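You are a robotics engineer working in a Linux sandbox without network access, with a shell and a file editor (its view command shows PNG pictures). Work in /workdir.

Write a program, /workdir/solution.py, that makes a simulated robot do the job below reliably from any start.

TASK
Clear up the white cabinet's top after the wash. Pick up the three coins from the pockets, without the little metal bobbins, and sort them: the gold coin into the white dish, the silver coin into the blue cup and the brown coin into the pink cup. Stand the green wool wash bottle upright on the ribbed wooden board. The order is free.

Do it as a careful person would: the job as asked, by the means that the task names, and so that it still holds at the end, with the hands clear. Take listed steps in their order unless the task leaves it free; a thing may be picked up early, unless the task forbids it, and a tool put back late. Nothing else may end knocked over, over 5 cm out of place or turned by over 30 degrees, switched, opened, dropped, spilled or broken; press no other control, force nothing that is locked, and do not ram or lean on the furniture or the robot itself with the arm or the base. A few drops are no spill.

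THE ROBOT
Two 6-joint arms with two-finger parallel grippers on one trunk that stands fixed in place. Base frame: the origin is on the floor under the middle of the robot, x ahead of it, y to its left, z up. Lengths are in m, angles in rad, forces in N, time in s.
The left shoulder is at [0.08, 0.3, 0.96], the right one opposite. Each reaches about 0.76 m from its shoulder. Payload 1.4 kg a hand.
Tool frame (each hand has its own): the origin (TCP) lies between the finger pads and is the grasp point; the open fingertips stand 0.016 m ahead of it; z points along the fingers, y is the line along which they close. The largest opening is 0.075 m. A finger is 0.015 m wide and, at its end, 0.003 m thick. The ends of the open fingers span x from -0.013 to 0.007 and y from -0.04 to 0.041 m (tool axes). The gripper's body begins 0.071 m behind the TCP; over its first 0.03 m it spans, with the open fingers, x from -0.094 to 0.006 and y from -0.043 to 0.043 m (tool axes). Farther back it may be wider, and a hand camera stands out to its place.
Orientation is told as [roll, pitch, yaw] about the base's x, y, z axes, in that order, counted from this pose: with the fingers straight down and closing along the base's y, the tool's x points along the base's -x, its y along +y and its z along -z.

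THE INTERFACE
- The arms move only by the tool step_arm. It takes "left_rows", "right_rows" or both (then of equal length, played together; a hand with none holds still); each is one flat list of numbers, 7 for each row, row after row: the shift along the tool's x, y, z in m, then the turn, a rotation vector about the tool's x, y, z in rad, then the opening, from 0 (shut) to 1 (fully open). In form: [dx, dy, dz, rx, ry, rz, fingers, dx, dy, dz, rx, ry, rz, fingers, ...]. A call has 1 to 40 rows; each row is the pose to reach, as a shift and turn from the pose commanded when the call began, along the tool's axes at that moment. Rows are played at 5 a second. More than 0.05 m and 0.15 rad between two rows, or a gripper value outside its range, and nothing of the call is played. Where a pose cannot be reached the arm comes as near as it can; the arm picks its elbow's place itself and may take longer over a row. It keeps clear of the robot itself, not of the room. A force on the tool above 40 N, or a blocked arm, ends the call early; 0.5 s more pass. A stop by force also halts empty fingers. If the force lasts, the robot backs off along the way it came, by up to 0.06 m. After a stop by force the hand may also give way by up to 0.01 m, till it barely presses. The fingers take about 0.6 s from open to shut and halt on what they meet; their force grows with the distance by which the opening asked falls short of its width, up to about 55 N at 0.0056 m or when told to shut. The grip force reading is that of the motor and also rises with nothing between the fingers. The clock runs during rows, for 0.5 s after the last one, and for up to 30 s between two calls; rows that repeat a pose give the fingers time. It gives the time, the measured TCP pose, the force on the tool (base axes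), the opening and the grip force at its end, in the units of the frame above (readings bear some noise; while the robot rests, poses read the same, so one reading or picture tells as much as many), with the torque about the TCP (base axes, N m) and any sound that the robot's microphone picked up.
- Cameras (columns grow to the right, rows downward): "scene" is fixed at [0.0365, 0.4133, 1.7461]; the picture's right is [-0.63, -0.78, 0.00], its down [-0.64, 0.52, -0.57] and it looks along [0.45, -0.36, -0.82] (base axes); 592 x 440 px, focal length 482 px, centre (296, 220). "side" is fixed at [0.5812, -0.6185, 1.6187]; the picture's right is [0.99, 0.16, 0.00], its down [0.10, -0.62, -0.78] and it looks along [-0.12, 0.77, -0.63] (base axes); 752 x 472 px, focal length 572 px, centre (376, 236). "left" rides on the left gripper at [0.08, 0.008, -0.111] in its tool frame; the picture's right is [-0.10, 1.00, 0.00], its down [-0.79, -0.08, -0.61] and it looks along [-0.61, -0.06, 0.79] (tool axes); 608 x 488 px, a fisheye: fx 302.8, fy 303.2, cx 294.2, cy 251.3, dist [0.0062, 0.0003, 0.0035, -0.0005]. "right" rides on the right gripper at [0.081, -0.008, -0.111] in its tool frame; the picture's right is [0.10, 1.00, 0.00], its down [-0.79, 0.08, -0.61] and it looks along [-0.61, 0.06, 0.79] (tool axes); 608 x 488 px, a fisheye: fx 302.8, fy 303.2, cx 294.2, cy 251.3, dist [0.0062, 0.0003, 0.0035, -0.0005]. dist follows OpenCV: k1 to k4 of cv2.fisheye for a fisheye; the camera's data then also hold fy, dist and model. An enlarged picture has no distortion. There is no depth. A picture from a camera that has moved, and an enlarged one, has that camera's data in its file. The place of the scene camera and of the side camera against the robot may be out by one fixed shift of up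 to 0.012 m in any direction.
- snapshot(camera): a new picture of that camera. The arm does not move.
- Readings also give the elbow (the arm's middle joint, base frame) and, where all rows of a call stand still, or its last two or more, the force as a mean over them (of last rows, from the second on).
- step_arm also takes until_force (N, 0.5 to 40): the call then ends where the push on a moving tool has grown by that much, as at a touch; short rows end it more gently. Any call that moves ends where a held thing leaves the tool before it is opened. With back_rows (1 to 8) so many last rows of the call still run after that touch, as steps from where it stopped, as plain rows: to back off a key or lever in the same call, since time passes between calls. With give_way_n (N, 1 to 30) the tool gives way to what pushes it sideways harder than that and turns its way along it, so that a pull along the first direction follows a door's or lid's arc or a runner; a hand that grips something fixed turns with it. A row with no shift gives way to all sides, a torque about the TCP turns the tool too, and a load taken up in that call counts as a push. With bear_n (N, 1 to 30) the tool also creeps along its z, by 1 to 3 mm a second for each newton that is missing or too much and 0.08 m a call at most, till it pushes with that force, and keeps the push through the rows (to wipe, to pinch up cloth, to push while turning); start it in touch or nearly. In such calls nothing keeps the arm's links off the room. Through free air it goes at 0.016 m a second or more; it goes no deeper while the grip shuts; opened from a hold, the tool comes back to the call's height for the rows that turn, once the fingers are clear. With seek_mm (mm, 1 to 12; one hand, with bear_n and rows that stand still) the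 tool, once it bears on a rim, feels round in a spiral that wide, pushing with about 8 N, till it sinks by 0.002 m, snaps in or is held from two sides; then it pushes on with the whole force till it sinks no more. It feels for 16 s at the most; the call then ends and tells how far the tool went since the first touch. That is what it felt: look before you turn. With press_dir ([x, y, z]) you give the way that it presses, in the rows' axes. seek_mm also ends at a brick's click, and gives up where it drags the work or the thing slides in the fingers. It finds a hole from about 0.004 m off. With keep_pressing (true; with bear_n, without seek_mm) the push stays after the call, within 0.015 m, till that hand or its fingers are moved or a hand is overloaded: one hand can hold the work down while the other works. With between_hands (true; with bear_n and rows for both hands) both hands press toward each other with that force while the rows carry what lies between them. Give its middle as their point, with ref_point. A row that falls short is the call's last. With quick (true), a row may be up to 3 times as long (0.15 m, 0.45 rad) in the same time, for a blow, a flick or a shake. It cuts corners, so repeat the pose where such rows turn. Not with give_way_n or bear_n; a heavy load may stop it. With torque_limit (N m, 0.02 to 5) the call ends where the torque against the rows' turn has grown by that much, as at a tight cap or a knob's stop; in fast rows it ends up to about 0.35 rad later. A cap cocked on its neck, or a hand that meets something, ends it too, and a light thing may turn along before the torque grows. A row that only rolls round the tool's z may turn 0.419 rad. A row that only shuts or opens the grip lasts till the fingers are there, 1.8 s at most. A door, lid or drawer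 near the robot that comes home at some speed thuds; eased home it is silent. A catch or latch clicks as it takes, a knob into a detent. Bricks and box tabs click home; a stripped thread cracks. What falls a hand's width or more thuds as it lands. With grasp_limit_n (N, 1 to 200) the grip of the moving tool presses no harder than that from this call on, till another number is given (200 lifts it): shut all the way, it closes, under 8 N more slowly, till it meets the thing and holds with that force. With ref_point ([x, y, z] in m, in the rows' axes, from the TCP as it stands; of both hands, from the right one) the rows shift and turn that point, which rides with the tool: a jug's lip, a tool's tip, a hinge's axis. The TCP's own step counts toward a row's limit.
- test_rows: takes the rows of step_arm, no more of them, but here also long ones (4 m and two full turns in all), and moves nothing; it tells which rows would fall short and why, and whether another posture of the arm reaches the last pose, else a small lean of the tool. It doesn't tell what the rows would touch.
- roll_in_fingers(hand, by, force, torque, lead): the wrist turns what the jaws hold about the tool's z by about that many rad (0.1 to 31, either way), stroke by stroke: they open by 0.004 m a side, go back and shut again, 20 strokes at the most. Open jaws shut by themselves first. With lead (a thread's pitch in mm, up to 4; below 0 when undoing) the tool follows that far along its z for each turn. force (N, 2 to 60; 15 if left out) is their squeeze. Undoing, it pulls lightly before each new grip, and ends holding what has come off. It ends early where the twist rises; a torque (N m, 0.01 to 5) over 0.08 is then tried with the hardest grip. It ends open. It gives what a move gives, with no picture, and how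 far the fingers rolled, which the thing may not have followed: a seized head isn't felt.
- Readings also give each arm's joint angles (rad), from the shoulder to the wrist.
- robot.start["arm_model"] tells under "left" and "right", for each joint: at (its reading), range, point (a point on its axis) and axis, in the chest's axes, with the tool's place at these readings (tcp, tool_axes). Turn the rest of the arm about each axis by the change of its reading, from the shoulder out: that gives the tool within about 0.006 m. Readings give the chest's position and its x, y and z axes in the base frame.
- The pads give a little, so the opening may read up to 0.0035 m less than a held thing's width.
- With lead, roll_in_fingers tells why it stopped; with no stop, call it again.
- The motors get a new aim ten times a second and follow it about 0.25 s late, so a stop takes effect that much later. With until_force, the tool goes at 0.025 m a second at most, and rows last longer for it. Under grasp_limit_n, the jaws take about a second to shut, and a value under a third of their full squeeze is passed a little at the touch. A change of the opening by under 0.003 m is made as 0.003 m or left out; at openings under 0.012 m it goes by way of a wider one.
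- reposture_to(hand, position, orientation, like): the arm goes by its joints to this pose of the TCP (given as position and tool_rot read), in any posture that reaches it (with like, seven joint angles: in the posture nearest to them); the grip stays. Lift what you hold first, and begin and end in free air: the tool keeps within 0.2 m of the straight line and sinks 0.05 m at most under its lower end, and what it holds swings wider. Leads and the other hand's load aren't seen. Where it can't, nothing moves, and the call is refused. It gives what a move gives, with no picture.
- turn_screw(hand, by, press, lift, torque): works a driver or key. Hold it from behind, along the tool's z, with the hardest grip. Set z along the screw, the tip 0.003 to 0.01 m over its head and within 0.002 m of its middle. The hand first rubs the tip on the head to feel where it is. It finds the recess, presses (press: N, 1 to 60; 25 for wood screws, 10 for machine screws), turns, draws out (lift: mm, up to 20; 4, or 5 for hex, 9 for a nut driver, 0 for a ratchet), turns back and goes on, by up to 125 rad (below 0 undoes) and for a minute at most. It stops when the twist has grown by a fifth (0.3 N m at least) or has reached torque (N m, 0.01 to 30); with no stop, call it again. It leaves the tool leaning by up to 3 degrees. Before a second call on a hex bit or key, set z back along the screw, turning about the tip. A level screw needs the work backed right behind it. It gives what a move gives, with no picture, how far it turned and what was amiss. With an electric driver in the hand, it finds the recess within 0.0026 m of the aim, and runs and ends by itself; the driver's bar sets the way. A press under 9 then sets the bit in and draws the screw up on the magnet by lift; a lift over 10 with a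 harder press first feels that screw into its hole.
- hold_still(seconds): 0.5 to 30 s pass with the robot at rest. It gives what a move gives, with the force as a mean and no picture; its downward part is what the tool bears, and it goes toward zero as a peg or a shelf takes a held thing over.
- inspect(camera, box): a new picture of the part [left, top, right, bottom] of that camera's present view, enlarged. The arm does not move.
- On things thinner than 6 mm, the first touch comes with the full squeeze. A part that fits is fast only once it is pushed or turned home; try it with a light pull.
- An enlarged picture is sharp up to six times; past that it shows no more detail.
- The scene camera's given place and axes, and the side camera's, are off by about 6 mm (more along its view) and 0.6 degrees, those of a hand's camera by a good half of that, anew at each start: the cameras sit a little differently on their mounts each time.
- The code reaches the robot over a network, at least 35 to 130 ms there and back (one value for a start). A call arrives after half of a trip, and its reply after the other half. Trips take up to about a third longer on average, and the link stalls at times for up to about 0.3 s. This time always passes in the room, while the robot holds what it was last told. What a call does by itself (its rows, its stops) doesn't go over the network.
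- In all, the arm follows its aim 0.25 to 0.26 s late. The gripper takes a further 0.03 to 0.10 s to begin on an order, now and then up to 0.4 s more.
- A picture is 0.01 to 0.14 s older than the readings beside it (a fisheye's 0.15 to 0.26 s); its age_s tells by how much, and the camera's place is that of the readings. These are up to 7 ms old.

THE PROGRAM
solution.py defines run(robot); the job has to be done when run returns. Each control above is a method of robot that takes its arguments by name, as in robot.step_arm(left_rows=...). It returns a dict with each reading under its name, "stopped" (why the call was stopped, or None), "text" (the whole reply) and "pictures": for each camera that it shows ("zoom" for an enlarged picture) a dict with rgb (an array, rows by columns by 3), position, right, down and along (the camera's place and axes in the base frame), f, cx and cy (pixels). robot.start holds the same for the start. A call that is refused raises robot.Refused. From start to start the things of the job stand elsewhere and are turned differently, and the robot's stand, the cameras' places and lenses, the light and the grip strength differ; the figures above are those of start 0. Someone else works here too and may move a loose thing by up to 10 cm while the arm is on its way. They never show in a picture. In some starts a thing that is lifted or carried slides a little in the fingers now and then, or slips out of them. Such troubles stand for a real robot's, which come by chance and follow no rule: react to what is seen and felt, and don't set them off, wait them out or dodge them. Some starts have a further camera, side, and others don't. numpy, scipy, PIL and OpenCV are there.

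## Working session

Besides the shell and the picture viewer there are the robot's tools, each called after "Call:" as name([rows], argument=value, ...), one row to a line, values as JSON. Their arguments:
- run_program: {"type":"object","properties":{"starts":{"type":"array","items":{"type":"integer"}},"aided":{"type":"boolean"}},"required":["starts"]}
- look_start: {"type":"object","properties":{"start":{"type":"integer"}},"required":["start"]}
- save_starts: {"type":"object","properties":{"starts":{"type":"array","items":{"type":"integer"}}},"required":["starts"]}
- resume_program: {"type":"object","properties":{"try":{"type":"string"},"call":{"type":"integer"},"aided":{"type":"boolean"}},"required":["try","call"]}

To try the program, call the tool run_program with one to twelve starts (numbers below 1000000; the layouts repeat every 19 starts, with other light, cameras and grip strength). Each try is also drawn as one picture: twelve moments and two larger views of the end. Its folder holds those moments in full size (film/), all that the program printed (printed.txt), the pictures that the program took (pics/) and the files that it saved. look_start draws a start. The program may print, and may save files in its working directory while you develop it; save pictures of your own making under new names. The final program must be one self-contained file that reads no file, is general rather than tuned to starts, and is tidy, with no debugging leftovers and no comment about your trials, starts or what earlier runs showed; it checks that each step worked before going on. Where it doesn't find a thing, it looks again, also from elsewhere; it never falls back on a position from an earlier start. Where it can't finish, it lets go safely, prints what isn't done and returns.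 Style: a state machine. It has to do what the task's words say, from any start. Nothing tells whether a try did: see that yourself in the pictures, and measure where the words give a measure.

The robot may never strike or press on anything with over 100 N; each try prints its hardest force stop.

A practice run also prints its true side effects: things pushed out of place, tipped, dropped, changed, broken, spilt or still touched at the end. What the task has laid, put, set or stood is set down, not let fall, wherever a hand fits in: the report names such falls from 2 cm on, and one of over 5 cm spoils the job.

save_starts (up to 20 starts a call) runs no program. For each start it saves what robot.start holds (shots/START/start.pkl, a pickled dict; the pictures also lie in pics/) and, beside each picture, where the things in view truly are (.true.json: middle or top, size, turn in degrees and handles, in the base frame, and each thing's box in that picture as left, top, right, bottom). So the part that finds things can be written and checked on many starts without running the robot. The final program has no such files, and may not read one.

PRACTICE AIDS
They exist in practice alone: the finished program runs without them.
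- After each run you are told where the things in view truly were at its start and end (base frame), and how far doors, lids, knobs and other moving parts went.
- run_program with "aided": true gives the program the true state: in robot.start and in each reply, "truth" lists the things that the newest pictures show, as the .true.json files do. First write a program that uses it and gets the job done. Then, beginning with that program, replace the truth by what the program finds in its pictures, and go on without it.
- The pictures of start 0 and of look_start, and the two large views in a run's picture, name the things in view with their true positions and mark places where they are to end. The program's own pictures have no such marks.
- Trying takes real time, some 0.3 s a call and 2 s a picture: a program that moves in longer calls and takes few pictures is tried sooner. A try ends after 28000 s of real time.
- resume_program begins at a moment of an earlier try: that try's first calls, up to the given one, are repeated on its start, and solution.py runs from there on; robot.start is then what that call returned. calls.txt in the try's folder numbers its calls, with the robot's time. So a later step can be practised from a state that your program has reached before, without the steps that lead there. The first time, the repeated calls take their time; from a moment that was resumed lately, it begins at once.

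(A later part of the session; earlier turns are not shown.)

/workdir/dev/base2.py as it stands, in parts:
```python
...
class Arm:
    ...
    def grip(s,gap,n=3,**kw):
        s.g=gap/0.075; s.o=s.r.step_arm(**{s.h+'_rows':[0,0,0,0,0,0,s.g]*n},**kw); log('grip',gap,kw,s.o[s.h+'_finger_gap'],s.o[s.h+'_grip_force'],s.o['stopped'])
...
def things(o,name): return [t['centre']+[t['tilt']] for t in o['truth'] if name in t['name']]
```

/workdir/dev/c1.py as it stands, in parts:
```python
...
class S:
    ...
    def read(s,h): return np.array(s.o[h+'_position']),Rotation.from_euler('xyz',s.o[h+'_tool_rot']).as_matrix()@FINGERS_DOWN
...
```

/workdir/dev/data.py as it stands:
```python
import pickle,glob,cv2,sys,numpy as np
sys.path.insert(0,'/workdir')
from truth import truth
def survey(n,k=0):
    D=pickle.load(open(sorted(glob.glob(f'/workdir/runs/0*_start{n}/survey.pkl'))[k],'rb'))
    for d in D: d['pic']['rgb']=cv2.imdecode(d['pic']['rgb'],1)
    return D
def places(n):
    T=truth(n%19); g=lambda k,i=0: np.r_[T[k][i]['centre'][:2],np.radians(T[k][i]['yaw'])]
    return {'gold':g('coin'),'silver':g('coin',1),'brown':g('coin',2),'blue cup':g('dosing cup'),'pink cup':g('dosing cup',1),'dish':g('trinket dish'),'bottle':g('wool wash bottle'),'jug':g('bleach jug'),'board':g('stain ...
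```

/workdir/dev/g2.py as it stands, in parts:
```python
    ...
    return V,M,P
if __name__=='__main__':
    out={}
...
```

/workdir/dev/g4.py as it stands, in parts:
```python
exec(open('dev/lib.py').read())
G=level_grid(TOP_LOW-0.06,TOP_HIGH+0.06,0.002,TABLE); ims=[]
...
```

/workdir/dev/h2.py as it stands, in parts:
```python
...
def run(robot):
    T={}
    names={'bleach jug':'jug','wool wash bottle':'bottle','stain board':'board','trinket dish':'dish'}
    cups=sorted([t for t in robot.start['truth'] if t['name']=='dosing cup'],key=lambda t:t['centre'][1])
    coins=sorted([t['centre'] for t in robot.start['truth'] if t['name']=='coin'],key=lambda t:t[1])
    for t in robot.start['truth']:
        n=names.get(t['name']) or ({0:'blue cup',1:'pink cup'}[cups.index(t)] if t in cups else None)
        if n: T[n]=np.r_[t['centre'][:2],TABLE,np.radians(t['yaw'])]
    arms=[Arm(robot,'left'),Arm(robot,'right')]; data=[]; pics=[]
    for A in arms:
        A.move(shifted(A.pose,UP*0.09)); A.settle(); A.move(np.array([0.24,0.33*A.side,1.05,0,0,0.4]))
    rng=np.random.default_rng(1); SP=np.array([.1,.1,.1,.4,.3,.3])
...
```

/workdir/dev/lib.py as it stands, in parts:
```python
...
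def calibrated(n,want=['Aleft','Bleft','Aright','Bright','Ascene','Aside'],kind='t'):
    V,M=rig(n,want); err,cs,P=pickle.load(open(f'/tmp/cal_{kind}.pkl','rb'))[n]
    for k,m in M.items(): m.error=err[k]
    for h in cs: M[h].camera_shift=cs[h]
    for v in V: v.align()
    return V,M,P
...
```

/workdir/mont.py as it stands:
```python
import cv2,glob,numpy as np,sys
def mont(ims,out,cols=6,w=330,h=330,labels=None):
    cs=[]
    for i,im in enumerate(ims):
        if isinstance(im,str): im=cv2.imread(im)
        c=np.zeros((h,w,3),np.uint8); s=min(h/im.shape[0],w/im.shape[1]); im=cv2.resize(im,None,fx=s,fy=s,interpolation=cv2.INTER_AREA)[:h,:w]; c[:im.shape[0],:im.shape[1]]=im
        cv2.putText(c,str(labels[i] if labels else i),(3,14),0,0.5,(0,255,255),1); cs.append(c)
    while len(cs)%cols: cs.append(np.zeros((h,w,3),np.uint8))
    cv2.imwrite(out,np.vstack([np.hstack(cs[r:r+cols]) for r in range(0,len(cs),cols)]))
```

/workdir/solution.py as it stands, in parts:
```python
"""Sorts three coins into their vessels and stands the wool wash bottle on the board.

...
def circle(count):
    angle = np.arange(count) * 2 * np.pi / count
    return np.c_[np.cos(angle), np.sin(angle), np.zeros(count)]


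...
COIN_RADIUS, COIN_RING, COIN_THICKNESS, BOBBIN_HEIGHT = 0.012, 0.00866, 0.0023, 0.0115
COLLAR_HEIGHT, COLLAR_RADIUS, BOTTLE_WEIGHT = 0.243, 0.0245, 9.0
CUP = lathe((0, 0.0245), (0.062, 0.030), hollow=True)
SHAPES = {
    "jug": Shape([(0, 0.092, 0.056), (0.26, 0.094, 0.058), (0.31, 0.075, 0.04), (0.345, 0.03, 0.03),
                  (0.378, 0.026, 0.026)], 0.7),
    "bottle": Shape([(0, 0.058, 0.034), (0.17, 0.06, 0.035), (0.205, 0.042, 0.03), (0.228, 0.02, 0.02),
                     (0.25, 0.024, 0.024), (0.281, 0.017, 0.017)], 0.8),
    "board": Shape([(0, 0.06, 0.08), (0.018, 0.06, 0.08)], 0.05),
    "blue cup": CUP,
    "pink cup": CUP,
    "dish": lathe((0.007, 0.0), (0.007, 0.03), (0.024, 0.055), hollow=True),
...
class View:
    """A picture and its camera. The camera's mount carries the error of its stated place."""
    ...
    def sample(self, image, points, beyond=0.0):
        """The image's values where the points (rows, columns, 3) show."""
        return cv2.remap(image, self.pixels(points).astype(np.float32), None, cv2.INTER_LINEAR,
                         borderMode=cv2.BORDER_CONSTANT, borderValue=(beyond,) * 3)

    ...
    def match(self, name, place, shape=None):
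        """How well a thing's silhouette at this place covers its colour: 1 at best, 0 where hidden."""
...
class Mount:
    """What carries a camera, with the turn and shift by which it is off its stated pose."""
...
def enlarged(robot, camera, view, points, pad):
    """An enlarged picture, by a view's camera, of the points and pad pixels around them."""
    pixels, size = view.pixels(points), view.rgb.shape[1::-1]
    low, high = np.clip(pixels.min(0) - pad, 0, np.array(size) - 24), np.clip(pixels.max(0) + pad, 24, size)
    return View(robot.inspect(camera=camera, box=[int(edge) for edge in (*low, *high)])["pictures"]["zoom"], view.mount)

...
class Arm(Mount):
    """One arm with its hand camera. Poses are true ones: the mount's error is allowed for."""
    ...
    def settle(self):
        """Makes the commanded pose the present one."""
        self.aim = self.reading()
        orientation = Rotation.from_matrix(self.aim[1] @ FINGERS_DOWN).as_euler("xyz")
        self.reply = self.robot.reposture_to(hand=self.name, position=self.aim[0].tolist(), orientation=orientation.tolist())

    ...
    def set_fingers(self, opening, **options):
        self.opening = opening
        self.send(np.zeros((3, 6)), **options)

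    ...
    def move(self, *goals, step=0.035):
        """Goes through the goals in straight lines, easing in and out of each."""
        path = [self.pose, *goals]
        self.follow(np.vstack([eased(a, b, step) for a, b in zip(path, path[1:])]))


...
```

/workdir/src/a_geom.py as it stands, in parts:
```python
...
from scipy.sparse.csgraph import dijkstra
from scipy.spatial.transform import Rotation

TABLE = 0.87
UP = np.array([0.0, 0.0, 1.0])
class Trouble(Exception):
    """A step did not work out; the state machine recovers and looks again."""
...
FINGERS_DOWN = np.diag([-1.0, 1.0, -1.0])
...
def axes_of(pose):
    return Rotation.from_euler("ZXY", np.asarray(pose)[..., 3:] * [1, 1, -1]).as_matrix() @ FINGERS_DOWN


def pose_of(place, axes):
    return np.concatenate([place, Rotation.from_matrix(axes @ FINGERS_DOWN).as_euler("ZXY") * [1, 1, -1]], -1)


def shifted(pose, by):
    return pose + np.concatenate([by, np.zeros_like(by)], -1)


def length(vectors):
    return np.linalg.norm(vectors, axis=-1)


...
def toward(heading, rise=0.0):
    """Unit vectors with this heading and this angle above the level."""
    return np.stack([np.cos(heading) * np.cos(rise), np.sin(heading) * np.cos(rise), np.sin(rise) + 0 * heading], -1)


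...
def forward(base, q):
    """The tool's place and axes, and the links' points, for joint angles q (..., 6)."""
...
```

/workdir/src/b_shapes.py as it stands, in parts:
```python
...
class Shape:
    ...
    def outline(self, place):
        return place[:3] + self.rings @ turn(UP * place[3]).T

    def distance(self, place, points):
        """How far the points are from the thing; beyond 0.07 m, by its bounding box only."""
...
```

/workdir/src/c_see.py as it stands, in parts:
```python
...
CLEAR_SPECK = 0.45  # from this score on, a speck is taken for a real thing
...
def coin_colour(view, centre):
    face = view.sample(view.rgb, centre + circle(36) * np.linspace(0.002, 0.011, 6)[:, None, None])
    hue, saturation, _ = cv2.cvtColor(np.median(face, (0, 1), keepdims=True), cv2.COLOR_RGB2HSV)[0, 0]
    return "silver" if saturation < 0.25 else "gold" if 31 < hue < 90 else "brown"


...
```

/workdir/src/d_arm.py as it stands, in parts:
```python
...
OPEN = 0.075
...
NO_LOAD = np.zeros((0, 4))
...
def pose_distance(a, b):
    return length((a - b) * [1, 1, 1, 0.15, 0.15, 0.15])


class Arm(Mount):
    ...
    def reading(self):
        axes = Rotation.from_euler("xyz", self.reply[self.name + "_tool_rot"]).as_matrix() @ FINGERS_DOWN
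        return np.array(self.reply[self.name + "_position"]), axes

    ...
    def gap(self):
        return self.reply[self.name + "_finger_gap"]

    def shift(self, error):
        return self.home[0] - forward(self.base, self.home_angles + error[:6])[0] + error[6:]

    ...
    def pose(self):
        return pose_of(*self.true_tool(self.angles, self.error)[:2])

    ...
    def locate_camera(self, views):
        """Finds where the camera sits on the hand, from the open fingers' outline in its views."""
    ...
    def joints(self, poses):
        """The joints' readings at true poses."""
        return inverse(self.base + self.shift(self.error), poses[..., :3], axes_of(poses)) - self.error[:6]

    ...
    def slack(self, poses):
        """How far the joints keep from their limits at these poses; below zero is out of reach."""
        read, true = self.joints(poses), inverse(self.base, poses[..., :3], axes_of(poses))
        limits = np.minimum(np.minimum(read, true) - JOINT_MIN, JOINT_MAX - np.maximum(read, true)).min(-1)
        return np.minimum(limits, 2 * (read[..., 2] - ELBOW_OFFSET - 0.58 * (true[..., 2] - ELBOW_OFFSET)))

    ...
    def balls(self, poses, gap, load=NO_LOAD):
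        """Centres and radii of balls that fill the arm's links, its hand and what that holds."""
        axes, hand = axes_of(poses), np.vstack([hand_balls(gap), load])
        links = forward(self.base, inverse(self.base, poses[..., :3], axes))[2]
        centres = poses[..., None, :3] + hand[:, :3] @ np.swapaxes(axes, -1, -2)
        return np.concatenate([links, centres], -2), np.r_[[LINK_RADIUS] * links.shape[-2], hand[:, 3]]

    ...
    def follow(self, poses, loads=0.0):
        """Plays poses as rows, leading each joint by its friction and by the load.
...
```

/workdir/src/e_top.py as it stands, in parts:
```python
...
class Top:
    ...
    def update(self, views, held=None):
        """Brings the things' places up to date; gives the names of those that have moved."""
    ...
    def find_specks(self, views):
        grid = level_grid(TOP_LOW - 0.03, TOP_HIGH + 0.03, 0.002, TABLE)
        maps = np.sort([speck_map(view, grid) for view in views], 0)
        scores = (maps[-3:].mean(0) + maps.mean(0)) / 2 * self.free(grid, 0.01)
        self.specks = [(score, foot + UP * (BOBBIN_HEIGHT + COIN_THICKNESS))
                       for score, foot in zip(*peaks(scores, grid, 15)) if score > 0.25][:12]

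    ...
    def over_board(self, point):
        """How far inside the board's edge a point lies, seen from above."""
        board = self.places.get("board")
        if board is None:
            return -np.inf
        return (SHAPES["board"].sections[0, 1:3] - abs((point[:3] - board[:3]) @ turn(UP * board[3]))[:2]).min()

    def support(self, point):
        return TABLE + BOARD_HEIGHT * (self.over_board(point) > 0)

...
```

```bash
cd /workdir; cat > src/f_plan.py <<'E'


# ------------------------------------------------------------------------------------ planning

Plan = namedtuple("Plan", "cost arm pose hover")  # the hand acts at the pose, and comes and goes by the hover
BARRED = 100.0  # a plan that costs this much cannot be carried out
COIN_IN_HAND = np.array([[-0.002, 0.0, 0.008, COIN_RADIUS]])
COIN_OPENING, DROP_OPENING = 0.045, 0.031
WALL, WALL_BOX = 0.92, np.array([0.77, 1.31])  # the wall's x; x and z of the lower edge of the box that hangs on it


def shortfall(margin, wanted):
    """The cost of a margin: none from the wanted one on, one at zero, barred below."""
    return np.where(margin < 0, BARRED * (1 - margin / wanted), np.maximum(1 - margin / wanted, 0)**2)


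def cheapest(arm, judge, low, high):
    """The best plan among the choices between low and high; judge gives their costs, poses and hovers."""
    random, low, high = np.random.default_rng(0), np.array(low), np.array(high)
    choices = random.uniform(low, high, (150 * len(low), len(low)))
    for spread in (0.15, 0.1, 0.06, 0.03, 0.015, 0.007):
        costs, poses, hovers = judge(*choices.T)
        best = np.argsort(costs)[:12]
        variants = np.repeat(choices[best], 4 * len(low), 0)
        choices = np.vstack([choices[best], np.clip(random.normal(variants, spread * (high - low)), low, high)])
    return Plan(costs[best[0]], arm, poses[best[0]], hovers[best[0]])


def route(start, goal, margins, wanted, spread):
    """Waypoints from start to goal that keep the wanted margins, but for near the ends; or None (a lazy road map)."""
    ends = np.array([start, goal])
    least = np.minimum(margins(ends), wanted) - 0.003

    def allowed(poses):
        funnels = least + 0.25 * pose_distance(poses[:, None], ends)[..., None]
        return (margins(poses) > np.minimum(funnels.min(1), wanted)).all(-1)

    def passable(a, b):
        return allowed(np.linspace(a, b, int(pose_distance(a, b) / 0.007) + 3)).all()

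    if passable(start, goal):
        return [goal]
    random = np.random.default_rng(0)
    vias = np.linspace(start, goal, 15).repeat(100, 0) + random.normal(size=(1500, 6)) * spread * random.random((1500, 1))
    nodes = np.vstack([ends, shifted(ends, np.array([UP, UP]) * spread[2] * 0.6), random.permutation(vias[allowed(vias)])[:100]])
    cost, passed = pose_distance(nodes[:, None], nodes) + 0.04, set()
    for _ in range(500):
        onward = dijkstra(cost, indices=1, return_predecessors=True)[1]
        if onward[0] < 0:
            break
        chain = [0]
        while chain[-1] != 1:
            chain.append(onward[chain[-1]])
        for a, b in set(zip(chain, chain[1:])) - passed:
            if passable(nodes[a], nodes[b]):
                passed.add((a, b))
            else:
                cost[a, b] = cost[b, a] = 0
        if passed.issuperset(zip(chain, chain[1:])):
            return list(nodes[chain[1:]])
    return None


def pose_holding(point, held, heading, tilt):
    """Poses with a level closing line that bring a point of the hand to a point of the room."""
    poses = np.stack(np.broadcast_arrays(0.0, 0.0, 0.0, heading, 0.0, tilt), -1)
    return shifted(poses, point - axes_of(poses) @ held)


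def bottle_balls(place, pose):
    """Points on the bottle's skin as a load of the hand at this pose."""
    rings = SHAPES["bottle"].outline(place)
    points = np.vstack([rings[0, ::2], (rings[0, ::6] + place[:3]) / 2, *rings[1:4, ::3], (rings[0, ::3] + rings[1, ::3]) / 2])
    return np.c_[(points - pose[:3]) @ axes_of(pose), np.full(len(points), 0.004)]


class Planner:
    """Chooses poses and ways for one arm while the other stands still."""

    def __init__(self, top, arm, other):
        self.top, self.arm, self.other = top, arm, other

    def bearing(self, point):
        return np.arctan2(*(point - self.arm.base)[1::-1])

    def margins(self, poses, gap, load=NO_LOAD, but=(), spot=None):
        """How far the arm keeps from the things, from the room and the other arm, and from its joints' limits."""
        centres, radii = self.arm.balls(poses, gap, load)
        x, _, z = np.moveaxis(centres, -1, 0)
        floor = np.where(radii > 0.0195, z - TABLE, np.inf)  # only the fingers and their load go down to the top
        room = np.minimum.reduce([floor, WALL - x, np.maximum(WALL_BOX[0] - x, WALL_BOX[1] - z)])
        others, sizes = self.other.balls(self.other.pose, OPEN)
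        apart = cdist(centres.reshape(-1, 3), others[sizes > 0.01]) - sizes[sizes > 0.01]
        room = np.minimum(room, apart.min(1).reshape(room.shape) - 0.02)
        return np.stack([(self.top.distance(centres, but, spot) - radii).min(-1),
                         np.minimum((room - radii).min(-1), poses[..., 0] - 0.2), 0.1 * self.arm.slack(poses)], -1)

    def cost(self, poses, hovers, *how, **what):
        """What it costs in margins to go in from the hovers to the poses."""
        margins = self.margins(np.concatenate([poses, (poses + hovers) / 2, hovers]), *how, **what).reshape(3, -1, 3).min(0)
        return (shortfall(margins - [0.006, 0.006, 0], np.array([0.025, 0.025, 0.05])) * [4, 3, 2]).sum(-1)

    def pick(self, centre):
        """To take a coin by its rim."""
        def judge(heading, tilt):
            poses = pose_holding(centre, COIN_IN_HAND[0, :3], self.bearing(centre) + heading, tilt)
            hovers = shifted(poses, -0.05 * axes_of(poses)[..., 2])
            return self.cost(poses, hovers, COIN_OPENING, spot=centre) + 4 * (tilt - 0.25)**2 + 0.2 * heading**2, poses, hovers

        return cheapest(self.arm, judge, [-1.4, 0.1], [1.4, 0.8])

    def drop(self, name):
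        """To let go of a coin in a vessel, as low down as the fingers can get."""
        shape, place = SHAPES[name], self.top.places[name]
        leeway = shape.sections[-1, 1] / 2 - 0.008

        def judge(heading, tilt, roll, dx, dy, height, rise):
            heading = self.bearing(place[:3]) + heading
            axes = Rotation.from_euler("ZYZ", np.c_[heading, -tilt, roll]).as_matrix() @ FINGERS_DOWN
            poses = pose_of(place[:3] + np.c_[leeway * dx, leeway * dy, height] - axes @ COIN_IN_HAND[0, :3], axes)
            hovers = shifted(poses, toward(heading + np.pi, rise) * (shape.height + 0.045 - height)[:, None])
            centres, radii = self.arm.balls(np.concatenate([poses, (2 * poses + hovers) / 3]), DROP_OPENING, COIN_IN_HAND)
            inside = (shape.distance(place, centres) - radii).min(-1).reshape(2, -1).min(0)
            costs = (self.cost(poses, hovers, DROP_OPENING, COIN_IN_HAND, [name]) + 6 * shortfall(inside - 0.002, 0.007)
                     + (height - VESSEL_FLOOR) / 0.012 + 0.7 * (dx**2 + dy**2) + poses[:, 4]**2 + 0.1 * roll**2 + 0.2 * (rise - 1.57)**2)
            return costs, poses, hovers

        return cheapest(self.arm, judge, [-1.0, 0.0, -1.95, -1, -1, 0.018, 0.6], [1.0, 1.45, 1.95, 1, 1, shape.height + 0.03, 1.57])

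    def seize(self, collar):
        """To take the bottle by its collar with a level hand; at the edge of reach, with the fingertips."""
        def judge(heading, tilt, short):
            heading = self.bearing(collar) + heading
            poses = pose_holding(collar - toward(heading) * short[:, None], np.zeros(3), heading, tilt)
            hovers = shifted(poses, -toward(heading) * (0.065 - short)[:, None])
            centres, radii = self.arm.balls(poses, OPEN)
            body = (SHAPES["bottle"].distance(self.top.places["bottle"], centres) - radii)[:, radii > 0.0195].min(-1)
            costs = (self.cost(poses, hovers, OPEN, but=["bottle"]) + 2 * shortfall(body, 0.015)
                     + (short / 0.007)**2 + 3 * (tilt - 1.65)**2)
            return costs, poses, hovers

        return cheapest(self.arm, judge, [-0.9, 1.45, -0.003], [0.9, 1.92, 0.026])

    def stand(self, grip, bottle, spot, leeway):
        """To set the bottle, gripped at that pose, down near a spot, and to get the open hand clear of it."""
        load, foot = bottle_balls(bottle, grip), (bottle[:3] - grip[:3]) @ axes_of(grip)
        but = ["bottle", "board"] if self.top.over_board(spot) > 0 else ["bottle"]

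        def judge(heading, dx, dy, rise):
            heading = self.bearing(spot) + heading
            feet = np.r_[spot[:2], self.top.support(spot)] + leeway * np.c_[dx, dy, 0 * dx]
            poses = np.c_[feet, heading, np.tile(grip[4:], (len(dx), 1))]
            poses = shifted(poses, -axes_of(poses) @ foot)
            hovers = shifted(poses, 0.07 * toward(heading + np.pi, rise))
            costs = (self.cost(poses, shifted(poses, np.tile(0.02 * UP, (len(dx), 1))), OPEN, load, but)
                     + self.cost(poses, hovers, OPEN, but=but) + dx**2 + dy**2 + 0.3 * rise + 0.3 * (heading - grip[3])**2)
            return costs, poses, hovers

        return cheapest(self.arm, judge, [-1.2, -1, -1, 0.0], [1.2, 1, 1, 1.3])

    def way(self, goal, load=NO_LOAD, shunned=()):
        """A way for the hand that stays above the cups, and does not pass over the shunned things."""
        def margins(poses):
            beside = [length(poses[:, :2] - self.top.places[name][:2]) for name in shunned]
            return np.c_[self.margins(poses, max(self.arm.gap, self.arm.opening), load), poses[:, 2] - TABLE, *beside]

        for care in (1.0, 0.5, 0.25):
            wanted = np.r_[care * np.array([0.035, 0.035, 0.03]), 0.06 + 0.04 * care, [0.05 * care] * len(shunned)]
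            waypoints = route(self.arm.pose, goal, margins, wanted, np.array([0.1, 0.1, 0.1, 0.4, 0.3, 0.3]))
            if waypoints:
                return waypoints
        raise Trouble(f"the {self.arm.name} arm finds no way")

    def hop(self, goal, load):
        """Poses that lift the bottle no higher than need be, carry it over and lower it at the goal."""
        start = self.arm.pose
        far = length(goal[:2] - start[:2]) > 0.1

        def margins(poses):
            return self.margins(poses, 0.05, load, ["bottle"])

        for lift, care in product((0.025, 0.045, 0.095) if far or abs(goal[2] - start[2]) > 0.01 else (0.02, 0.095), (0.022, 0.012)):
            ends = [np.r_[pose[:2], max(min(start[2], goal[2]) + lift, pose[2] + 0.02), pose[3:]] for pose in (start, goal)]
            ends = [next((end for end in (shifted(end, -toward(self.bearing(end[:3])) * back) for back in np.arange(8) * 0.005)
                          if self.arm.slack(end) >= min(self.arm.slack(pose), 0.15)), end) for end, pose in zip(ends, (start, goal))]
            waypoints = route(*ends, margins, np.array([care, 0.02, 0.01]), np.array([0.1, 0.1, 0.0, 0.4, 0.0, 0.0]))
            path = [start, ends[0], *(waypoints or []), goal]
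            if waypoints and pose_distance(np.array(path[1:]), np.array(path[:-1])).sum() < 0.4 + 1.3 * pose_distance(start, goal):
                return np.vstack([np.linspace(a, b, int(pose_distance(a, b) / 0.085) + 2)[1:] for a, b in zip(path, path[1:])])
        raise Trouble("there is no way for the bottle")
E
sed -i 's/^from scipy.spatial.transform import Rotation/from scipy.spatial.distance import cdist\n&/' src/a_geom.py
cat > dev/k1.py <<'E'
exec(open('dev/lib.py').read())
def world(n):
    T=places(n); top=Top(); top.places={k:np.r_[p[:2],TABLE,p[2]] for k,p in T.items() if k in SHAPES}
    coins={k:np.r_[T[k][:2],0.8838] for k in VESSELS}; top.specks=[(1,c) for c in coins.values()]
    V,M,P=calibrated(57+n%19,[]); arms=[M['left'],M['right']]
    for A in arms: put(A,np.array([0.27,0.24*A.side,1.14,-0.3*A.side,0,0.62]))
    return top,coins,arms,[Planner(top,*arms),Planner(top,*arms[::-1])]
def put(A,pose):
    p,R,_=forward(A.base,A.joints(pose)); A.reply=dict(A.reply); A.reply[A.name+'_position']=p; A.reply[A.name+'_tool_rot']=Rotation.from_matrix(R@FINGERS_DOWN).as_euler('xyz')
if __name__=='__main__':
  for n in map(int,sys.argv[1:]):
    top,coins,arms,PL=world(n); print('==',n,[(A.shift(A.error)*1000).round() for A in arms])
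    for k,c in coins.items():
        t=time.time(); opts=[(p.pick(c),p.drop(VESSELS[k]),p) for p in PL]; a,b,p=min(opts,key=lambda o:o[0].cost+o[1].cost); t=time.time()-t
        A=p.arm; post=A.pose; t1=time.time(); W=[]
        try:
            A.opening=0.045; A.reply[A.name+'_finger_gap']=0.024; W.append(p.way(a.hover)); put(A,a.hover); A.opening=0; W.append(p.way(b.hover,COIN_IN_HAND,[v for v in VESSELS.values() if v!=VESSELS[k] and v!='dish'])); put(A,b.hover); A.opening=0.031; W.append(p.way(post))
        except Trouble as e: print(e)
        put(A,post); coin=b.pose[:3]+axes_of(b.pose)@COIN_IN_HAND[0,:3]-top.places[VESSELS[k]][:3]
        print(k[:4],A.name[0],np.array([[o[0].cost,o[1].cost] for o in opts]).ravel().round(1),a.pose[3:],b.pose[3:],(coin*1000).round(),'q',A.joints(b.pose)[2:],[len(w) for w in W],'%.1f %.1f'%(t,time.time()-t1))
    B=top.places['bottle']; t=time.time(); opts=[]
    for p in PL:
        s=p.seize(B[:3]+UP*COLLAR_HEIGHT+0.005*toward(B[3])); opts.append((s,p.stand(s.pose,B,top.places['board'][:3],0.012),p))
    a,b,p=min(opts,key=lambda o:o[0].cost+o[1].cost); A=p.arm; t=time.time()-t; t1=time.time(); post=A.pose; W=[]; H=np.zeros((1,6))
    try:
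        A.opening=OPEN; W.append(p.way(a.hover)); put(A,a.pose); H=p.hop(b.pose,bottle_balls(B,a.pose))
        A.aim=A.reading(); A.send=lambda rows,**k:W.append(rows); A.follow(np.vstack([a.pose,H,b.pose]),np.r_[[9.0]*(len(H)+1),0])
    except Trouble as e: print(e)
    print('bott',A.name[0],np.array([[o[0].cost,o[1].cost] for o in opts]).ravel().round(1),a.pose[3:],'short %.0f'%(1000*length(a.pose[:2]-B[:2]-0.005*toward(B[3])[:2])),'q',A.joints(a.pose)[2:],A.joints(b.pose)[1:],'lift %.0f'%((H[:,2].max()-a.pose[2])*1000),[len(w) for w in W],'%.1f %.1f'%(t,time.time()-t1))
E
python3 dev/k1.py 0 1 4 6 10 13
```

```text
== 0 [array([-11.,  -0.,   3.]), array([-5.,  1.,  2.])]
gold r [0.1 2.9 0.1 1.9] [0.58 0.   0.36] [0.63 0.05 0.79] [-1. -2. 29.] q [ 0.91  0.54  0.22 -0.11] [1, 2, 1] 2.1 0.5
silv l [0.  5.7 0.1 7.1] [-0.59  0.    0.35] [-0.06  0.05  0.98] [ 2. -0. 74.] q [ 0.96  0.38  0.3  -0.2 ] [1, 2, 1] 2.1 0.5
brow l [0.  5.6 0.3 8.4] [-0.44  0.    0.31] [0.28 0.   0.85] [ 0.  0. 73.] q [ 1.03  0.59  0.41 -0.45] [1, 2, 1] 2.0 0.4
bott l [  0.    0.2 280.  560.4] [0.27 0.   1.67] short 0 q [ 0.96 -0.32  0.5  -0.01] [-0.35  2.41 -0.57  0.67  0.02] lift 95 [1, 23] 2.7 24.6
== 1 [array([22., -1.,  0.]), array([-1.,  5.,  4.])]
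gold r [0.4 3.1 0.  1.9] [0.43 0.   0.31] [0.1  0.   0.47] [ 0.  0. 29.] q [ 1.63  0.62 -0.    0.04] [1, 2, 1] 1.5 0.2
silv r [0.3 5.5 0.  5.4] [0.61 0.   0.33] [0.94 0.02 0.65] [ 1.  1. 71.] q [ 1.09  0.75  0.27 -0.31] [1, 2, 1] 1.5 0.4
brow r [4.1 5.4 2.1 5.5] [1.08 0.   0.62] [0.7  0.01 0.63] [ 0.  1. 70.] q [ 1.04  0.75 -0.03  0.07] [1, 2, 1] 1.3 0.3
bott l [  2.3   0.9 280.3   0.6] [-0.26  0.    1.85] short 6 q [ 0.87 -0.67 -0.02 -0.05] [-0.37  2.61 -1.15 -0.77 -0.32] lift 38 [2, 20] 1.6 3.2
== 4 [array([-6.,  4.,  2.]), array([-16.,  -1.,   5.])]
gold r [280.  281.9   0.3   4.1] [0.27 0.   0.5 ] [-0.58  0.84  0.81] [-2.  8. 42.] q [ 0.88  0.15 -0.1   1.05] [1, 2, 1] 1.0 0.2
silv r [1.4 8.6 0.3 7.6] [0.42 0.   0.53] [ 0.82 -0.65  1.21] [-1. -3. 88.] q [ 0.9  -0.03  0.25 -0.76] [1, 2, 1] 1.0 0.3
brow l [0.5 5.9 0.7 8.1] [-0.52  0.    0.58] [-0.2  -0.12  1.09] [ 1. -1. 75.] q [ 0.87  0.22  0.11 -0.17] [1, 2, 1] 0.9 0.3
bott l [  0.4   0.  280.    2.2] [-0.14  0.    1.78] short 2 q [ 0.74 -0.38  0.01  0.02] [ 0.14  2.07 -0.83  0.08  0.03] lift 45 [1, 18] 1.3 4.7
== 6 [array([ 9.,  7., -2.]), array([7., 0., 1.])]
gold r [280.  281.9   0.    1.9] [0.11 0.   0.35] [ 0.42 -0.    0.68] [-2.  2. 29.] q [ 1.14  0.56  0.29 -0.38] [1, 2, 1] 1.0 0.2
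silv r [3.3 5.7 0.  5.5] [0.28 0.   0.35] [ 0.76 -0.    0.73] [-0.  0. 71.] q [ 1.06  0.61  0.23 -0.28] [1, 2, 1] 1.0 0.2
brow r [3.  5.4 0.1 5.4] [0.57 0.   0.39] [ 0.84 -0.    0.7 ] [ 0.  0. 71.] q [ 1.51  0.46  0.16 -0.19] [1, 2, 1] 1.0 0.2
bott r [280.    0.    6.1   0. ] [0.19 0.   1.91] short 14 q [ 0.62 -0.57 -0.01 -0.  ] [ 0.88  1.06 -0.77 -0.39 -0.15] lift 38 [1, 18] 1.3 2.6
== 10 [array([ 2., -3., -1.]), array([-5., -1.,  1.])]
gold r [280.  281.9   0.1   5.5] [0.29 0.   0.42] [ 1.14 -0.86  0.93] [-13.  -5.  51.] q [ 0.7   0.13  0.33 -1.1 ] [1, 2, 1] 0.9 0.3
silv r [0.9 5.7 0.2 5.6] [0.36 0.   0.44] [0.48 0.02 0.79] [-0. -0. 73.] q [ 0.89  0.62  0.04 -0.01] [1, 2, 1] 1.0 0.2
brow l [0.3 5.6 0.4 5.9] [-0.53  0.    0.49] [-0.29  0.01  0.89] [ 1. -0. 73.] q [ 1.07  0.37  0.07 -0.12] [1, 2, 1] 1.0 0.2
bott l [  0.    0.  280.    0.1] [-0.18  0.    1.67] short 0 q [ 0.96 -0.36 -0.04 -0.05] [-0.15  2.25 -0.67  0.55  0.02] lift 38 [1, 17] 1.4 2.4
== 13 [array([11., -1.,  1.]), array([14.,  1.,  4.])]
gold r [  1.2 282.4   0.1   9.1] [0.39 0.   0.41] [-0.8   0.84  0.94] [-19.  14.  53.] q [ 0.89  0.08 -0.68  1.32] [1, 2, 2] 1.0 1.1
silv r [0.3 7.1 0.2 5.6] [0.54 0.   0.44] [-0.15 -0.01  0.94] [ 0. -0. 73.] q [ 1.23  0.28 -0.45  0.37] [1, 2, 1] 1.0 0.4
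brow l [0.2 5.5 0.5 5.8] [-0.81  0.    0.43] [-0.25 -0.01  0.74] [ 0. -0. 71.] q [ 1.2   0.49  0.05 -0.1 ] [1, 2, 1] 0.9 0.2
bott l [  3.9   0.5 280.2 560.5] [-0.33  0.    1.89] short 9 q [ 0.7  -0.59 -0.02 -0.01] [ 0.19  2.12 -1.11 -0.09 -0.03] lift 38 [1, 18] 1.4 2.5
```

```bash
cd /workdir; python3 - <<'E'
p='src/f_plan.py'; s=open(p).read()
s=s.replace("def route(start, goal, margins, wanted, spread):","def route(start, goal, margins, wanted, spread, detour):")
s=s.replace('''    for _ in range(500):
        onward = dijkstra(cost, indices=1, return_predecessors=True)[1]
        if onward[0] < 0:
            break
''','''    for _ in range(250):
        left, onward = dijkstra(cost, indices=1, return_predecessors=True)
        if left[0] > pose_distance(start, goal) + detour:
            break
''')
s=s.replace("np.array([0.1, 0.1, 0.1, 0.4, 0.3, 0.3]))","np.array([0.1, 0.1, 0.1, 0.4, 0.3, 0.3]), 1.0)")
s=s.replace('''np.array([0.1, 0.1, 0.0, 0.4, 0.0, 0.0]))
            path = [start, ends[0], *(waypoints or []), goal]
            if waypoints and pose_distance(np.array(path[1:]), np.array(path[:-1])).sum() < 0.4 + 1.3 * pose_distance(start, goal):
''','''np.array([0.1, 0.1, 0.0, 0.4, 0.0, 0.0]), 0.35)
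            if waypoints:
                path = [start, ends[0], *waypoints, goal]
''')
s=s.replace("COIN_IN_HAND = np.array([[-0.002, 0.0, 0.008, COIN_RADIUS]])","COIN_IN_HAND = np.array([[-0.002, 0.0, 0.008, 0.002], [0.0064, 0.0, 0.0113, 0.003], [-0.0104, 0.0, 0.0047, 0.003]])  # middle and ends")
s=s.replace("        leeway = shape.sections[-1, 1] / 2 - 0.008\n","        leeway, snug = (0.02, -0.002) if name == \"dish\" else (0.006, 0.002)\n").replace("shortfall(inside - 0.002, 0.007)","shortfall(inside - snug, 0.007)")
open(p,'w').write(s)
E
cat > src/g_job.py <<'E'


# ------------------------------------------------------------------------------------- the job

POST = np.array([0.27, 0.24, 1.14, -0.3, 0.0, 0.62])  # where the left hand waits and watches; the right mirrors it
LOOKOUTS = np.array([[0.32, 0.14, 1.19, -0.2, 0.0, 0.72], [0.48, 0.08, 1.2, -0.3, 0.0, 0.6], [0.42, 0.3, 1.26, -0.5, 0.0, 0.7]])
MOST_TRIES, MOST_STEPS = 5, 150


class State(Enum):
    CALIBRATE = auto()
    SURVEY = auto()
    LOOK_ROUND = auto()
    CHOOSE = auto()
    REACH_COIN = auto()
    GRIP_COIN = auto()
    CARRY_COIN = auto()
    RELEASE_COIN = auto()
    PUT_COIN_BACK = auto()
    REACH_BOTTLE = auto()
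    GRIP_BOTTLE = auto()
    CARRY_BOTTLE = auto()
    RELEASE_BOTTLE = auto()
    RECOVER = auto()
    FINISH = auto()


def mirrored(pose, arm):
    return pose * [1, arm.side, 1, arm.side, arm.side, 1]


class Job:
    """The state machine: each state is a method that checks its own work and names the next state."""

    def __init__(self, robot):
        self.robot, self.top = robot, Top()
        self.arms = left, right = Arm(robot, "left"), Arm(robot, "right")
        self.planners = {left: Planner(self.top, left, right), right: Planner(self.top, right, left)}
        self.mounts = {name: Mount() for name in ("scene", "side") if name in robot.start["pictures"]}
        self.mounts.update(left=left, right=right)
        self.views = {}  # the latest picture of each camera
        self.tries = Counter()
        self.sorted = set()  # the coins that have gone into their vessels
        self.duds = []  # specks that have turned out to be no coin, or out of reach
        self.bottle_stands = False
        self.arm = self.plan = self.spot = self.colour = self.held = self.pick_plan = None

    def run(self):
        state = State.CALIBRATE
        for _ in range(MOST_STEPS):
            if state is State.FINISH:
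                break
            try:
                state = getattr(self, state.name.lower())()
            except (Trouble, self.robot.Refused) as trouble:
                print(f"{state.name}: {trouble}")
                self.tries["trouble"] += 1
                state = State.RECOVER if self.tries["trouble"] < 3 * MOST_TRIES else State.FINISH
        self.finish()

    # ------------------------------------------------------------------------------- helpers

    def look(self, *cameras):
        """New pictures, by all cameras if none is named."""
        for name in cameras or self.mounts:
            self.views[name] = View(self.robot.snapshot(camera=name)["pictures"][name], self.mounts[name])
        return [self.views[name] for name in cameras or self.mounts]

    def go(self, arm, goal, *load):
        if pose_distance(arm.pose, goal) > 0.01:
            arm.move(*self.planners[arm].way(goal, *load))

    def park(self, *arms):
        for arm in arms:
            if pose_distance(arm.pose, mirrored(POST, arm)) > 0.05:
                self.go(arm, mirrored(POST, arm))

    def take_up(self, plan):
        """Makes the plan's arm the working one."""
        if plan.cost >= BARRED:
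            return False
        self.park(self.planners[plan.arm].other)
        self.arm, self.plan = plan.arm, plan
        return True

    def hover_is_safe(self, moved, *how, **what):
        """Whether the plan can stand after these things have moved."""
        return not moved or self.planners[self.arm].cost(self.plan.pose[None], self.plan.hover[None], *how, **what)[0] < self.plan.cost + 1

    def see_coin(self, guess):
        """The middle and the colour of the coin near the guess, as the working hand sees it; or None."""
        view = self.views[self.arm.name]
        zoom = enlarged(self.robot, self.arm.name, view, guess[None], 0.036 * view.picture["f"] / length(guess - view.place))
        centre, score = measure_coin(zoom, guess)
        if score > 0.24 and abs(centre[2] - TABLE - 0.008) < 0.022:
            return centre, coin_colour(zoom, centre)
        return None

    def holds_coin(self):
        return 0.0215 < self.arm.gap < 0.0265

    def holds_bottle(self):
        return self.arm.opening == 0 and 0.026 < self.arm.gap < 0.056

    def collar(self):
        return self.top.places["bottle"][:3] + UP * COLLAR_HEIGHT

    # ------------------------------------------------------------------------------- looking

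    def calibrate(self):
        """Raises the hands, and finds how far the cameras and the arms' readings are out."""
        self.tries["calibrate"] += 1
        for arm in self.arms:
            if arm.pose[2] < TABLE + 0.08:
                arm.move(shifted(arm.pose, 0.09 * UP))
                arm.settle()
            arm.move(mirrored(LOOKOUTS[0], arm) * [1, self.tries["calibrate"] % 2 * -1 + 2, 1, 1, 1, 1])
        views = self.look("left", "right")
        for arm in self.arms:
            arm.move(mirrored(POST, arm))
        views += self.look()
        for arm in self.arms:
            arm.locate_camera([view for view in views if view.mount is arm])
        self.top.calibrate(views)
        return self.take_stock(views)

    def survey(self):
        self.park(*self.arms)
        return self.take_stock(self.look())

    def look_round(self):
        """Looks from other places for what has not been found."""
        self.tries["look round"] += 1
        self.duds, views = [], []
        for arm, lookout in product(self.arms, LOOKOUTS[1:]):
            pose = mirrored(lookout, arm)
            self.park(self.planners[arm].other)
            if self.planners[arm].margins(pose[None], OPEN).min() > 0.02:
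                self.go(arm, pose)
                views += self.look(arm.name)
        self.park(*self.arms)
        return self.take_stock(views + self.look())

    def take_stock(self, views):
        self.top.update(views)
        self.top.find_specks(views)
        bottle = self.top.places.get("bottle")
        self.bottle_stands = (bottle is not None and self.top.over_board(bottle) > 0.025
                              and max(view.match("bottle", bottle) for view in views) > 0.55)
        return State.CHOOSE

    def choose(self):
        """Coins first, while the board's side is free; then the bottle."""
        unsorted = VESSELS.keys() - self.sorted
        least = CLEAR_SPECK if not unsorted else 0.36 - 0.1 * min(self.tries["look round"], 1)
        spots = [spot for score, spot in self.top.specks
                 if score > least and all(length(spot[:2] - dud[:2]) > 0.016 for dud in self.duds)]
        missing = SHAPES.keys() - self.top.places.keys()
        if missing and not self.tries["look round"]:
            return State.LOOK_ROUND
        if spots:
            self.spot, self.colour = spots[0], None
            return State.REACH_COIN
        if not self.bottle_stands and not missing & {"bottle", "board"} and self.tries["bottle"] < MOST_TRIES:
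            return State.REACH_BOTTLE
        if (unsorted or missing) and self.tries["look round"] < 2:
            return State.LOOK_ROUND
        return State.FINISH

    # --------------------------------------------------------------------------------- coins

    def reach_coin(self):
        """Hovers over a speck and sees which coin it is; with that known, the other arm may do better."""
        def whole_cost(plan):
            vessel = VESSELS.get(self.colour)
            if vessel is None or plan.cost >= BARRED:
                return plan.cost
            carry = self.planners[plan.arm].drop(vessel).cost if vessel in self.top.places else BARRED
            return plan.cost + carry + 0.5 * (plan.arm is not self.arm)

        plans = [planner.pick(self.spot) for planner in self.planners.values()]
        cost, plan = min(((whole_cost(plan), plan) for plan in plans), key=lambda choice: choice[0])
        if cost >= BARRED or self.tries[self.colour] >= MOST_TRIES:
            self.duds.append(self.spot)
            return State.CHOOSE
        stays = self.colour and plan.arm is self.arm and pose_distance(plan.hover, plan.arm.pose) < 0.025
        self.take_up(plan)
        if stays:
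            return State.GRIP_COIN
        self.arm.opening = COIN_OPENING
        self.go(self.arm, plan.hover)
        self.top.update(self.look())
        seen = self.see_coin(self.spot)
        if seen is None:
            self.duds.append(self.spot)
            return State.SURVEY
        self.spot, self.colour = seen
        self.sorted.discard(self.colour)
        return State.REACH_COIN

    def grip_coin(self):
        """Closes in by eye, and takes the coin by its rim, which is wider than the bobbin under it."""
        arm, centre, axes = self.arm, self.spot, axes_of(self.plan.pose)
        self.tries[self.colour] += 1
        for back in (0.02, 0.0, 0.0, 0.0):
            arm.move(np.r_[centre - axes @ (COIN_IN_HAND[0, :3] + [0, 0, back]), self.plan.pose[3:]], step=0.01)
            self.look(arm.name)
            seen = self.see_coin(centre)
            if back and (seen is None or length(seen[0] - centre) > 0.015):
                raise Trouble("the coin is no longer where it was")
            if seen is not None and length(seen[0] - centre) < 0.015:
                centre = seen[0]
            if not back and (abs((centre - arm.pose[:3]) @ axes - COIN_IN_HAND[0, :3]) < [0.003, 0.0025, 0.003]).all():
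                break
        self.pick_plan = self.plan._replace(pose=arm.pose, hover=shifted(arm.pose, -0.05 * axes[:, 2]))
        arm.set_fingers(0.0, grasp_limit_n=20)
        if not self.holds_coin():
            raise Trouble("the fingers have not met the coin's rim")
        self.held = self.colour
        arm.move(self.pick_plan.hover, step=0.012)
        self.duds.append(self.spot)
        return State.CARRY_COIN

    def carry_coin(self):
        vessel = VESSELS[self.colour]
        if not self.holds_coin():
            raise Trouble("the coin has slipped")
        if not self.take_up(self.planners[self.arm].drop(vessel)):
            return State.PUT_COIN_BACK
        self.go(self.arm, self.plan.hover, COIN_IN_HAND, {"blue cup", "pink cup"} & self.top.places.keys() - {vessel})
        return State.CARRY_COIN if self.top.update(self.look()) else State.RELEASE_COIN

    def release_coin(self):
        """Lowers the coin into its vessel; a cup is first sighted by the hand itself."""
        arm, vessel = self.arm, VESSELS[self.colour]
        place, offset = self.top.places[vessel][:3], np.zeros(3)
        if vessel != "dish":
            seen, score = pinpoint(self.views[arm.name], vessel, place, CUP.rings.reshape(1, -1, 3))
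            if score > 0.25 and length(seen - place) < 0.025:
                offset = seen - place
        hover = shifted(self.plan.hover, offset)
        arm.move(hover, shifted(self.plan.pose, offset), step=0.01)
        if vessel in self.top.update(self.look()):
            arm.move(hover, step=0.012)
            return State.CARRY_COIN
        arm.set_fingers(0.0)
        if not self.holds_coin():
            raise Trouble("the coin has slipped")
        arm.set_fingers(DROP_OPENING)
        self.held = None
        self.sorted.add(self.colour)
        arm.move(hover, step=0.012)
        return State.SURVEY

    def put_coin_back(self):
        self.go(self.arm, self.pick_plan.hover, COIN_IN_HAND)
        self.arm.move(self.pick_plan.pose, step=0.01)
        self.arm.set_fingers(COIN_OPENING)
        self.held, self.duds = None, [dud for dud in self.duds if dud is not self.spot]
        self.arm.move(self.pick_plan.hover, step=0.012)
        return State.SURVEY

    # -------------------------------------------------------------------------------- bottle

    def reach_bottle(self):
        def whole_cost(plan):
            return plan.cost + self.planners[plan.arm].stand(plan.pose, bottle, self.top.places["board"][:3], 0.012).cost

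        self.tries["bottle"] += 1
        bottle = self.top.places["bottle"]
        if not self.take_up(min((planner.seize(self.collar()) for planner in self.planners.values()), key=whole_cost)):
            raise Trouble("the bottle is out of reach")
        self.arm.opening = OPEN
        self.go(self.arm, self.plan.hover)
        return State.CHOOSE if self.top.update(self.look()) & {"bottle", "jug"} else State.GRIP_BOTTLE

    def grip_bottle(self):
        """Closes in by eye, and takes the bottle by the collar of its cap."""
        arm, planner = self.arm, self.planners[self.arm]
        for turn_no in range(4):
            collar, score = pinpoint(self.views[arm.name], "bottle", self.collar(), COLLAR_AND_CAP)
            if score < 0.15 or length(collar - self.collar()) > 0.035:
                raise Trouble("the bottle's cap is not where it was")
            self.top.places["bottle"] = np.r_[collar - UP * COLLAR_HEIGHT, self.top.places["bottle"][3]]
            miss = (collar - arm.pose[:3]) @ axes_of(arm.pose)
            self.plan = planner.seize(collar)
            if self.plan.cost >= BARRED:
                raise Trouble("the bottle is out of reach")
            if turn_no and (abs(miss - (collar - self.plan.pose[:3]) @ axes_of(self.plan.pose)) < [0.004, 0.003, 0.005]).all():
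                break
            arm.move(*([] if turn_no else [self.plan.hover]), self.plan.pose, step=0.012)
            self.look(arm.name)
        arm.set_fingers(0.0, grasp_limit_n=200)
        if not self.holds_bottle():
            raise Trouble("the fingers have not met the collar")
        self.held = "bottle"
        return State.CARRY_BOTTLE

    def carry_bottle(self):
        """Lifts the bottle over to the board; one held by the fingertips only comes a little nearer, for a better grip."""
        arm, planner = self.arm, self.planners[self.arm]
        grip, bottle = arm.pose, self.top.places["bottle"]
        foot = (bottle[:3] - grip[:3]) @ axes_of(grip)
        shallow = length(bottle[:2] - grip[:2]) > 0.013
        if shallow:
            plan = planner.stand(grip, bottle, bottle[:3] - 0.055 * toward(planner.bearing(bottle[:3])), 0.025)
        else:
            plan = planner.stand(grip, bottle, self.top.places["board"][:3], 0.012)
        if not self.take_up(plan):
            raise Trouble("there is no place for the bottle")
        path = np.vstack([grip, planner.hop(plan.pose, bottle_balls(bottle, grip)), plan.pose])
        try:
            arm.follow(path, np.r_[[BOTTLE_WEIGHT] * (len(path) - 1), 0])
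        finally:
            self.top.places["bottle"] = np.r_[arm.pose[:3] + axes_of(arm.pose) @ foot, bottle[3] + arm.pose[3] - grip[3]]
        if not self.holds_bottle():
            raise Trouble("the bottle has slipped")
        self.top.update(self.look(), "bottle")
        if shallow or self.top.over_board(self.top.places["bottle"]) > 0.03:
            return State.RELEASE_BOTTLE
        self.tries["bottle"] += 1
        return State.CARRY_BOTTLE if self.tries["bottle"] <= MOST_TRIES else State.RELEASE_BOTTLE

    def release_bottle(self):
        arm = self.arm
        arm.set_fingers(OPEN)
        self.held = None
        arm.move(arm.pose + self.plan.hover - self.plan.pose, step=0.012)
        return State.SURVEY

    # ------------------------------------------------------------------------------ mishaps

    def recover(self):
        """Goes on with what the hand still holds; else it opens, backs off and looks again."""
        if not self.top.places:
            return State.CALIBRATE if self.tries["calibrate"] < 3 else State.FINISH
        for arm in self.arms:
            if pose_distance(arm.pose, mirrored(POST, arm)) > 0.05:
                arm.settle()
        if self.held in VESSELS and self.holds_coin():
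            self.tries[self.colour] += 1
            return State.CARRY_COIN if self.tries[self.colour] < MOST_TRIES else State.PUT_COIN_BACK
        if self.held == "bottle" and self.holds_bottle() and self.tries["bottle"] < MOST_TRIES:
            self.tries["bottle"] += 1
            self.top.update(self.look(), "bottle")
            return State.CARRY_BOTTLE
        self.let_go()
        return State.SURVEY

    def let_go(self):
        arm, self.held = self.arm, None
        if arm and pose_distance(arm.pose, mirrored(POST, arm)) > 0.05:
            arm.set_fingers(min(max(arm.gap + 0.02, arm.opening), OPEN))
            ways = shifted(np.tile(arm.pose, (2, 1)), 0.05 * np.array([-axes_of(arm.pose)[:, 2], UP]))
            arm.move(ways[np.argmax(self.planners[arm].margins(ways, arm.opening).min(1))], step=0.012)

    def finish(self):
        """Leaves the hands empty and clear, and tells what is not done."""
        try:
            if self.held in VESSELS and self.holds_coin():
                self.put_coin_back()
            self.let_go()
            if self.top.places:
                self.park(*self.arms)
        except (Trouble, self.robot.Refused) as trouble:
            print(f"Not done: drawing the hands back ({trouble}).")
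        for colour in VESSELS.keys() - self.sorted:
            print(f"Not done: the {colour} coin is not in the {VESSELS[colour]}.")
        if not self.bottle_stands:
            print("Not done: the wool wash bottle does not stand on the board.")


def run(robot):
    Job(robot).run()
E
cat > dev/hooks.py <<'E'


import pickle as _pk, time as _time
_log=open('log.txt','w'); np.set_printoptions(suppress=True,precision=3,linewidth=220)
def log(*a): print(*a,file=_log,flush=True)
_J=[]; _D=[]
def _truth(name,near):
    T=[t for r in _J[0].robot.last for t in r if t['name']==name]
    return min(T,key=lambda t:length(np.array(t['centre'][:2])-near[:2])) if T else None
class _R:
    def __init__(s,r): s.r=r; s.start=r.start; s.Refused=r.Refused; s.last=[r.start.get('truth',[])]; s.n=0; s.t=0
    def __getattr__(s,k):
        def f(**kw):
            s.n+=1; o=getattr(s.r,k)(**kw); s.t=o.get('t',s.t)
            if o.get('truth'): s.last=[o['truth']]
            if o.get('stopped'): log('   STOP call',s.n,o['stopped'])
            return o
        return f
def _mm(v): return (np.asarray(v)*1000).round().astype(int)
def _wrap_state(name):
    f=getattr(Job,name)
    def g(self):
        log('%s call %d t %.0f cpu %.0f'%(name.upper(),self.robot.n,self.robot.t,_time.process_time()),self.arm.name if self.arm else '',self.colour or '')
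        try: return f(self)
        except Exception as e: log('   !!',repr(e)); raise
    setattr(Job,name,g)
for _s in State: _wrap_state(_s.name.lower())
_NAMES={'jug':'bleach jug','bottle':'wool wash bottle','board':'stain board','dish':'trinket dish','blue cup':'dosing cup','pink cup':'dosing cup'}
def _err(name,p):
    t=_truth(_NAMES.get(name,name),p); return None if t is None else _mm(p[:2]-t['centre'][:2])
_mc=measure_coin
def measure_coin(view,guess,*a):
    c,s=_mc(view,guess,*a); A=view.mount; t=_truth('coin',c)
    face=view.sample(view.rgb,c+circle(36)*np.linspace(0.002,0.011,6)[:,None,None]); hsv=cv2.cvtColor(np.median(face,(0,1),keepdims=True),cv2.COLOR_RGB2HSV)[0,0]
    log('   coin %.2f'%s,c,'d',_mm(c-guess),'tool',_mm((c-A.pose[:3])@axes_of(A.pose)),'err',t and _mm(c-t['centre']),'hsv',hsv.round(2))
    return c,s
_pp=pinpoint
def pinpoint(view,name,guess,bodies):
    c,s=_pp(view,name,guess,bodies); A=view.mount
    log('   pin',name,'%.2f'%s,c,'d',_mm(c-guess),'tool',_mm((c-A.pose[:3])@axes_of(A.pose)),'err',_err(name,c)); return c,s
_up=Top.update
def _update(self,views,held=None):
    m=_up(self,views,held)
    if m: log('   moved',{k:(self.places[k][:2].round(3).tolist(),str(_err(k,self.places[k]))) for k in m})
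    return m
Top.update=_update
_ts=Job.take_stock
def _take_stock(self,views):
    r=_ts(self,views); log('   specks',' '.join('%.2f(%.3f,%.3f)'%(s,*p[:2]) for s,p in self.top.specks[:6]),'stands',self.bottle_stands)
    if self.robot.n<25: log('   errs',{k:str(_err(k,p)) for k,p in self.top.places.items()},[(_mm(a.error),_mm(a.shift(a.error))) for a in self.arms])
    return r
Job.take_stock=_take_stock
_tu=Job.take_up
def _take_up(self,plan):
    log('   plan %.1f'%plan.cost,plan.arm.name,plan.pose,'q',plan.arm.joints(plan.pose).round(2)); return _tu(self,plan)
Job.take_up=_take_up
_sf=Arm.set_fingers
def _set_fingers(self,opening,**k):
    g=self.gap; n='wool wash bottle' if self.pose[2]>1.05 else 'coin'; t=_truth(n,self.pose[:3]); _sf(self,opening,**k); u=_truth(n,self.pose[:3])
    log('   fingers %.3f: gap %.4f -> %.4f at'%(opening,g,self.gap),self.pose,t and (t['centre'],t.get('tilt')),'->',u and (u['centre'],u.get('tilt')))
Arm.set_fingers=_set_fingers
_hp=Planner.hop
def _hop(self,goal,load):
    H=_hp(self,goal,load); log('   hop',len(H),'lift',_mm(H[:,2].max()-self.arm.pose[2])); return H
Planner.hop=_hop
def run(robot):
    _J.append(Job(_R(robot))); _J[0].run(); log('END',_J[0].robot.n,_J[0].robot.t)
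E
cat > build.sh <<'E'
#!/bin/bash
cd /workdir
if [ "$1" = dev ]; then cat src/[a-z]_*.py dev/hooks.py > solution.py; else cat src/[a-z]_*.py > solution.py; fi
python3 -m py_compile solution.py && wc -l solution.py
E
chmod +x build.sh; ./build.sh dev
```

```text
1395 solution.py
```

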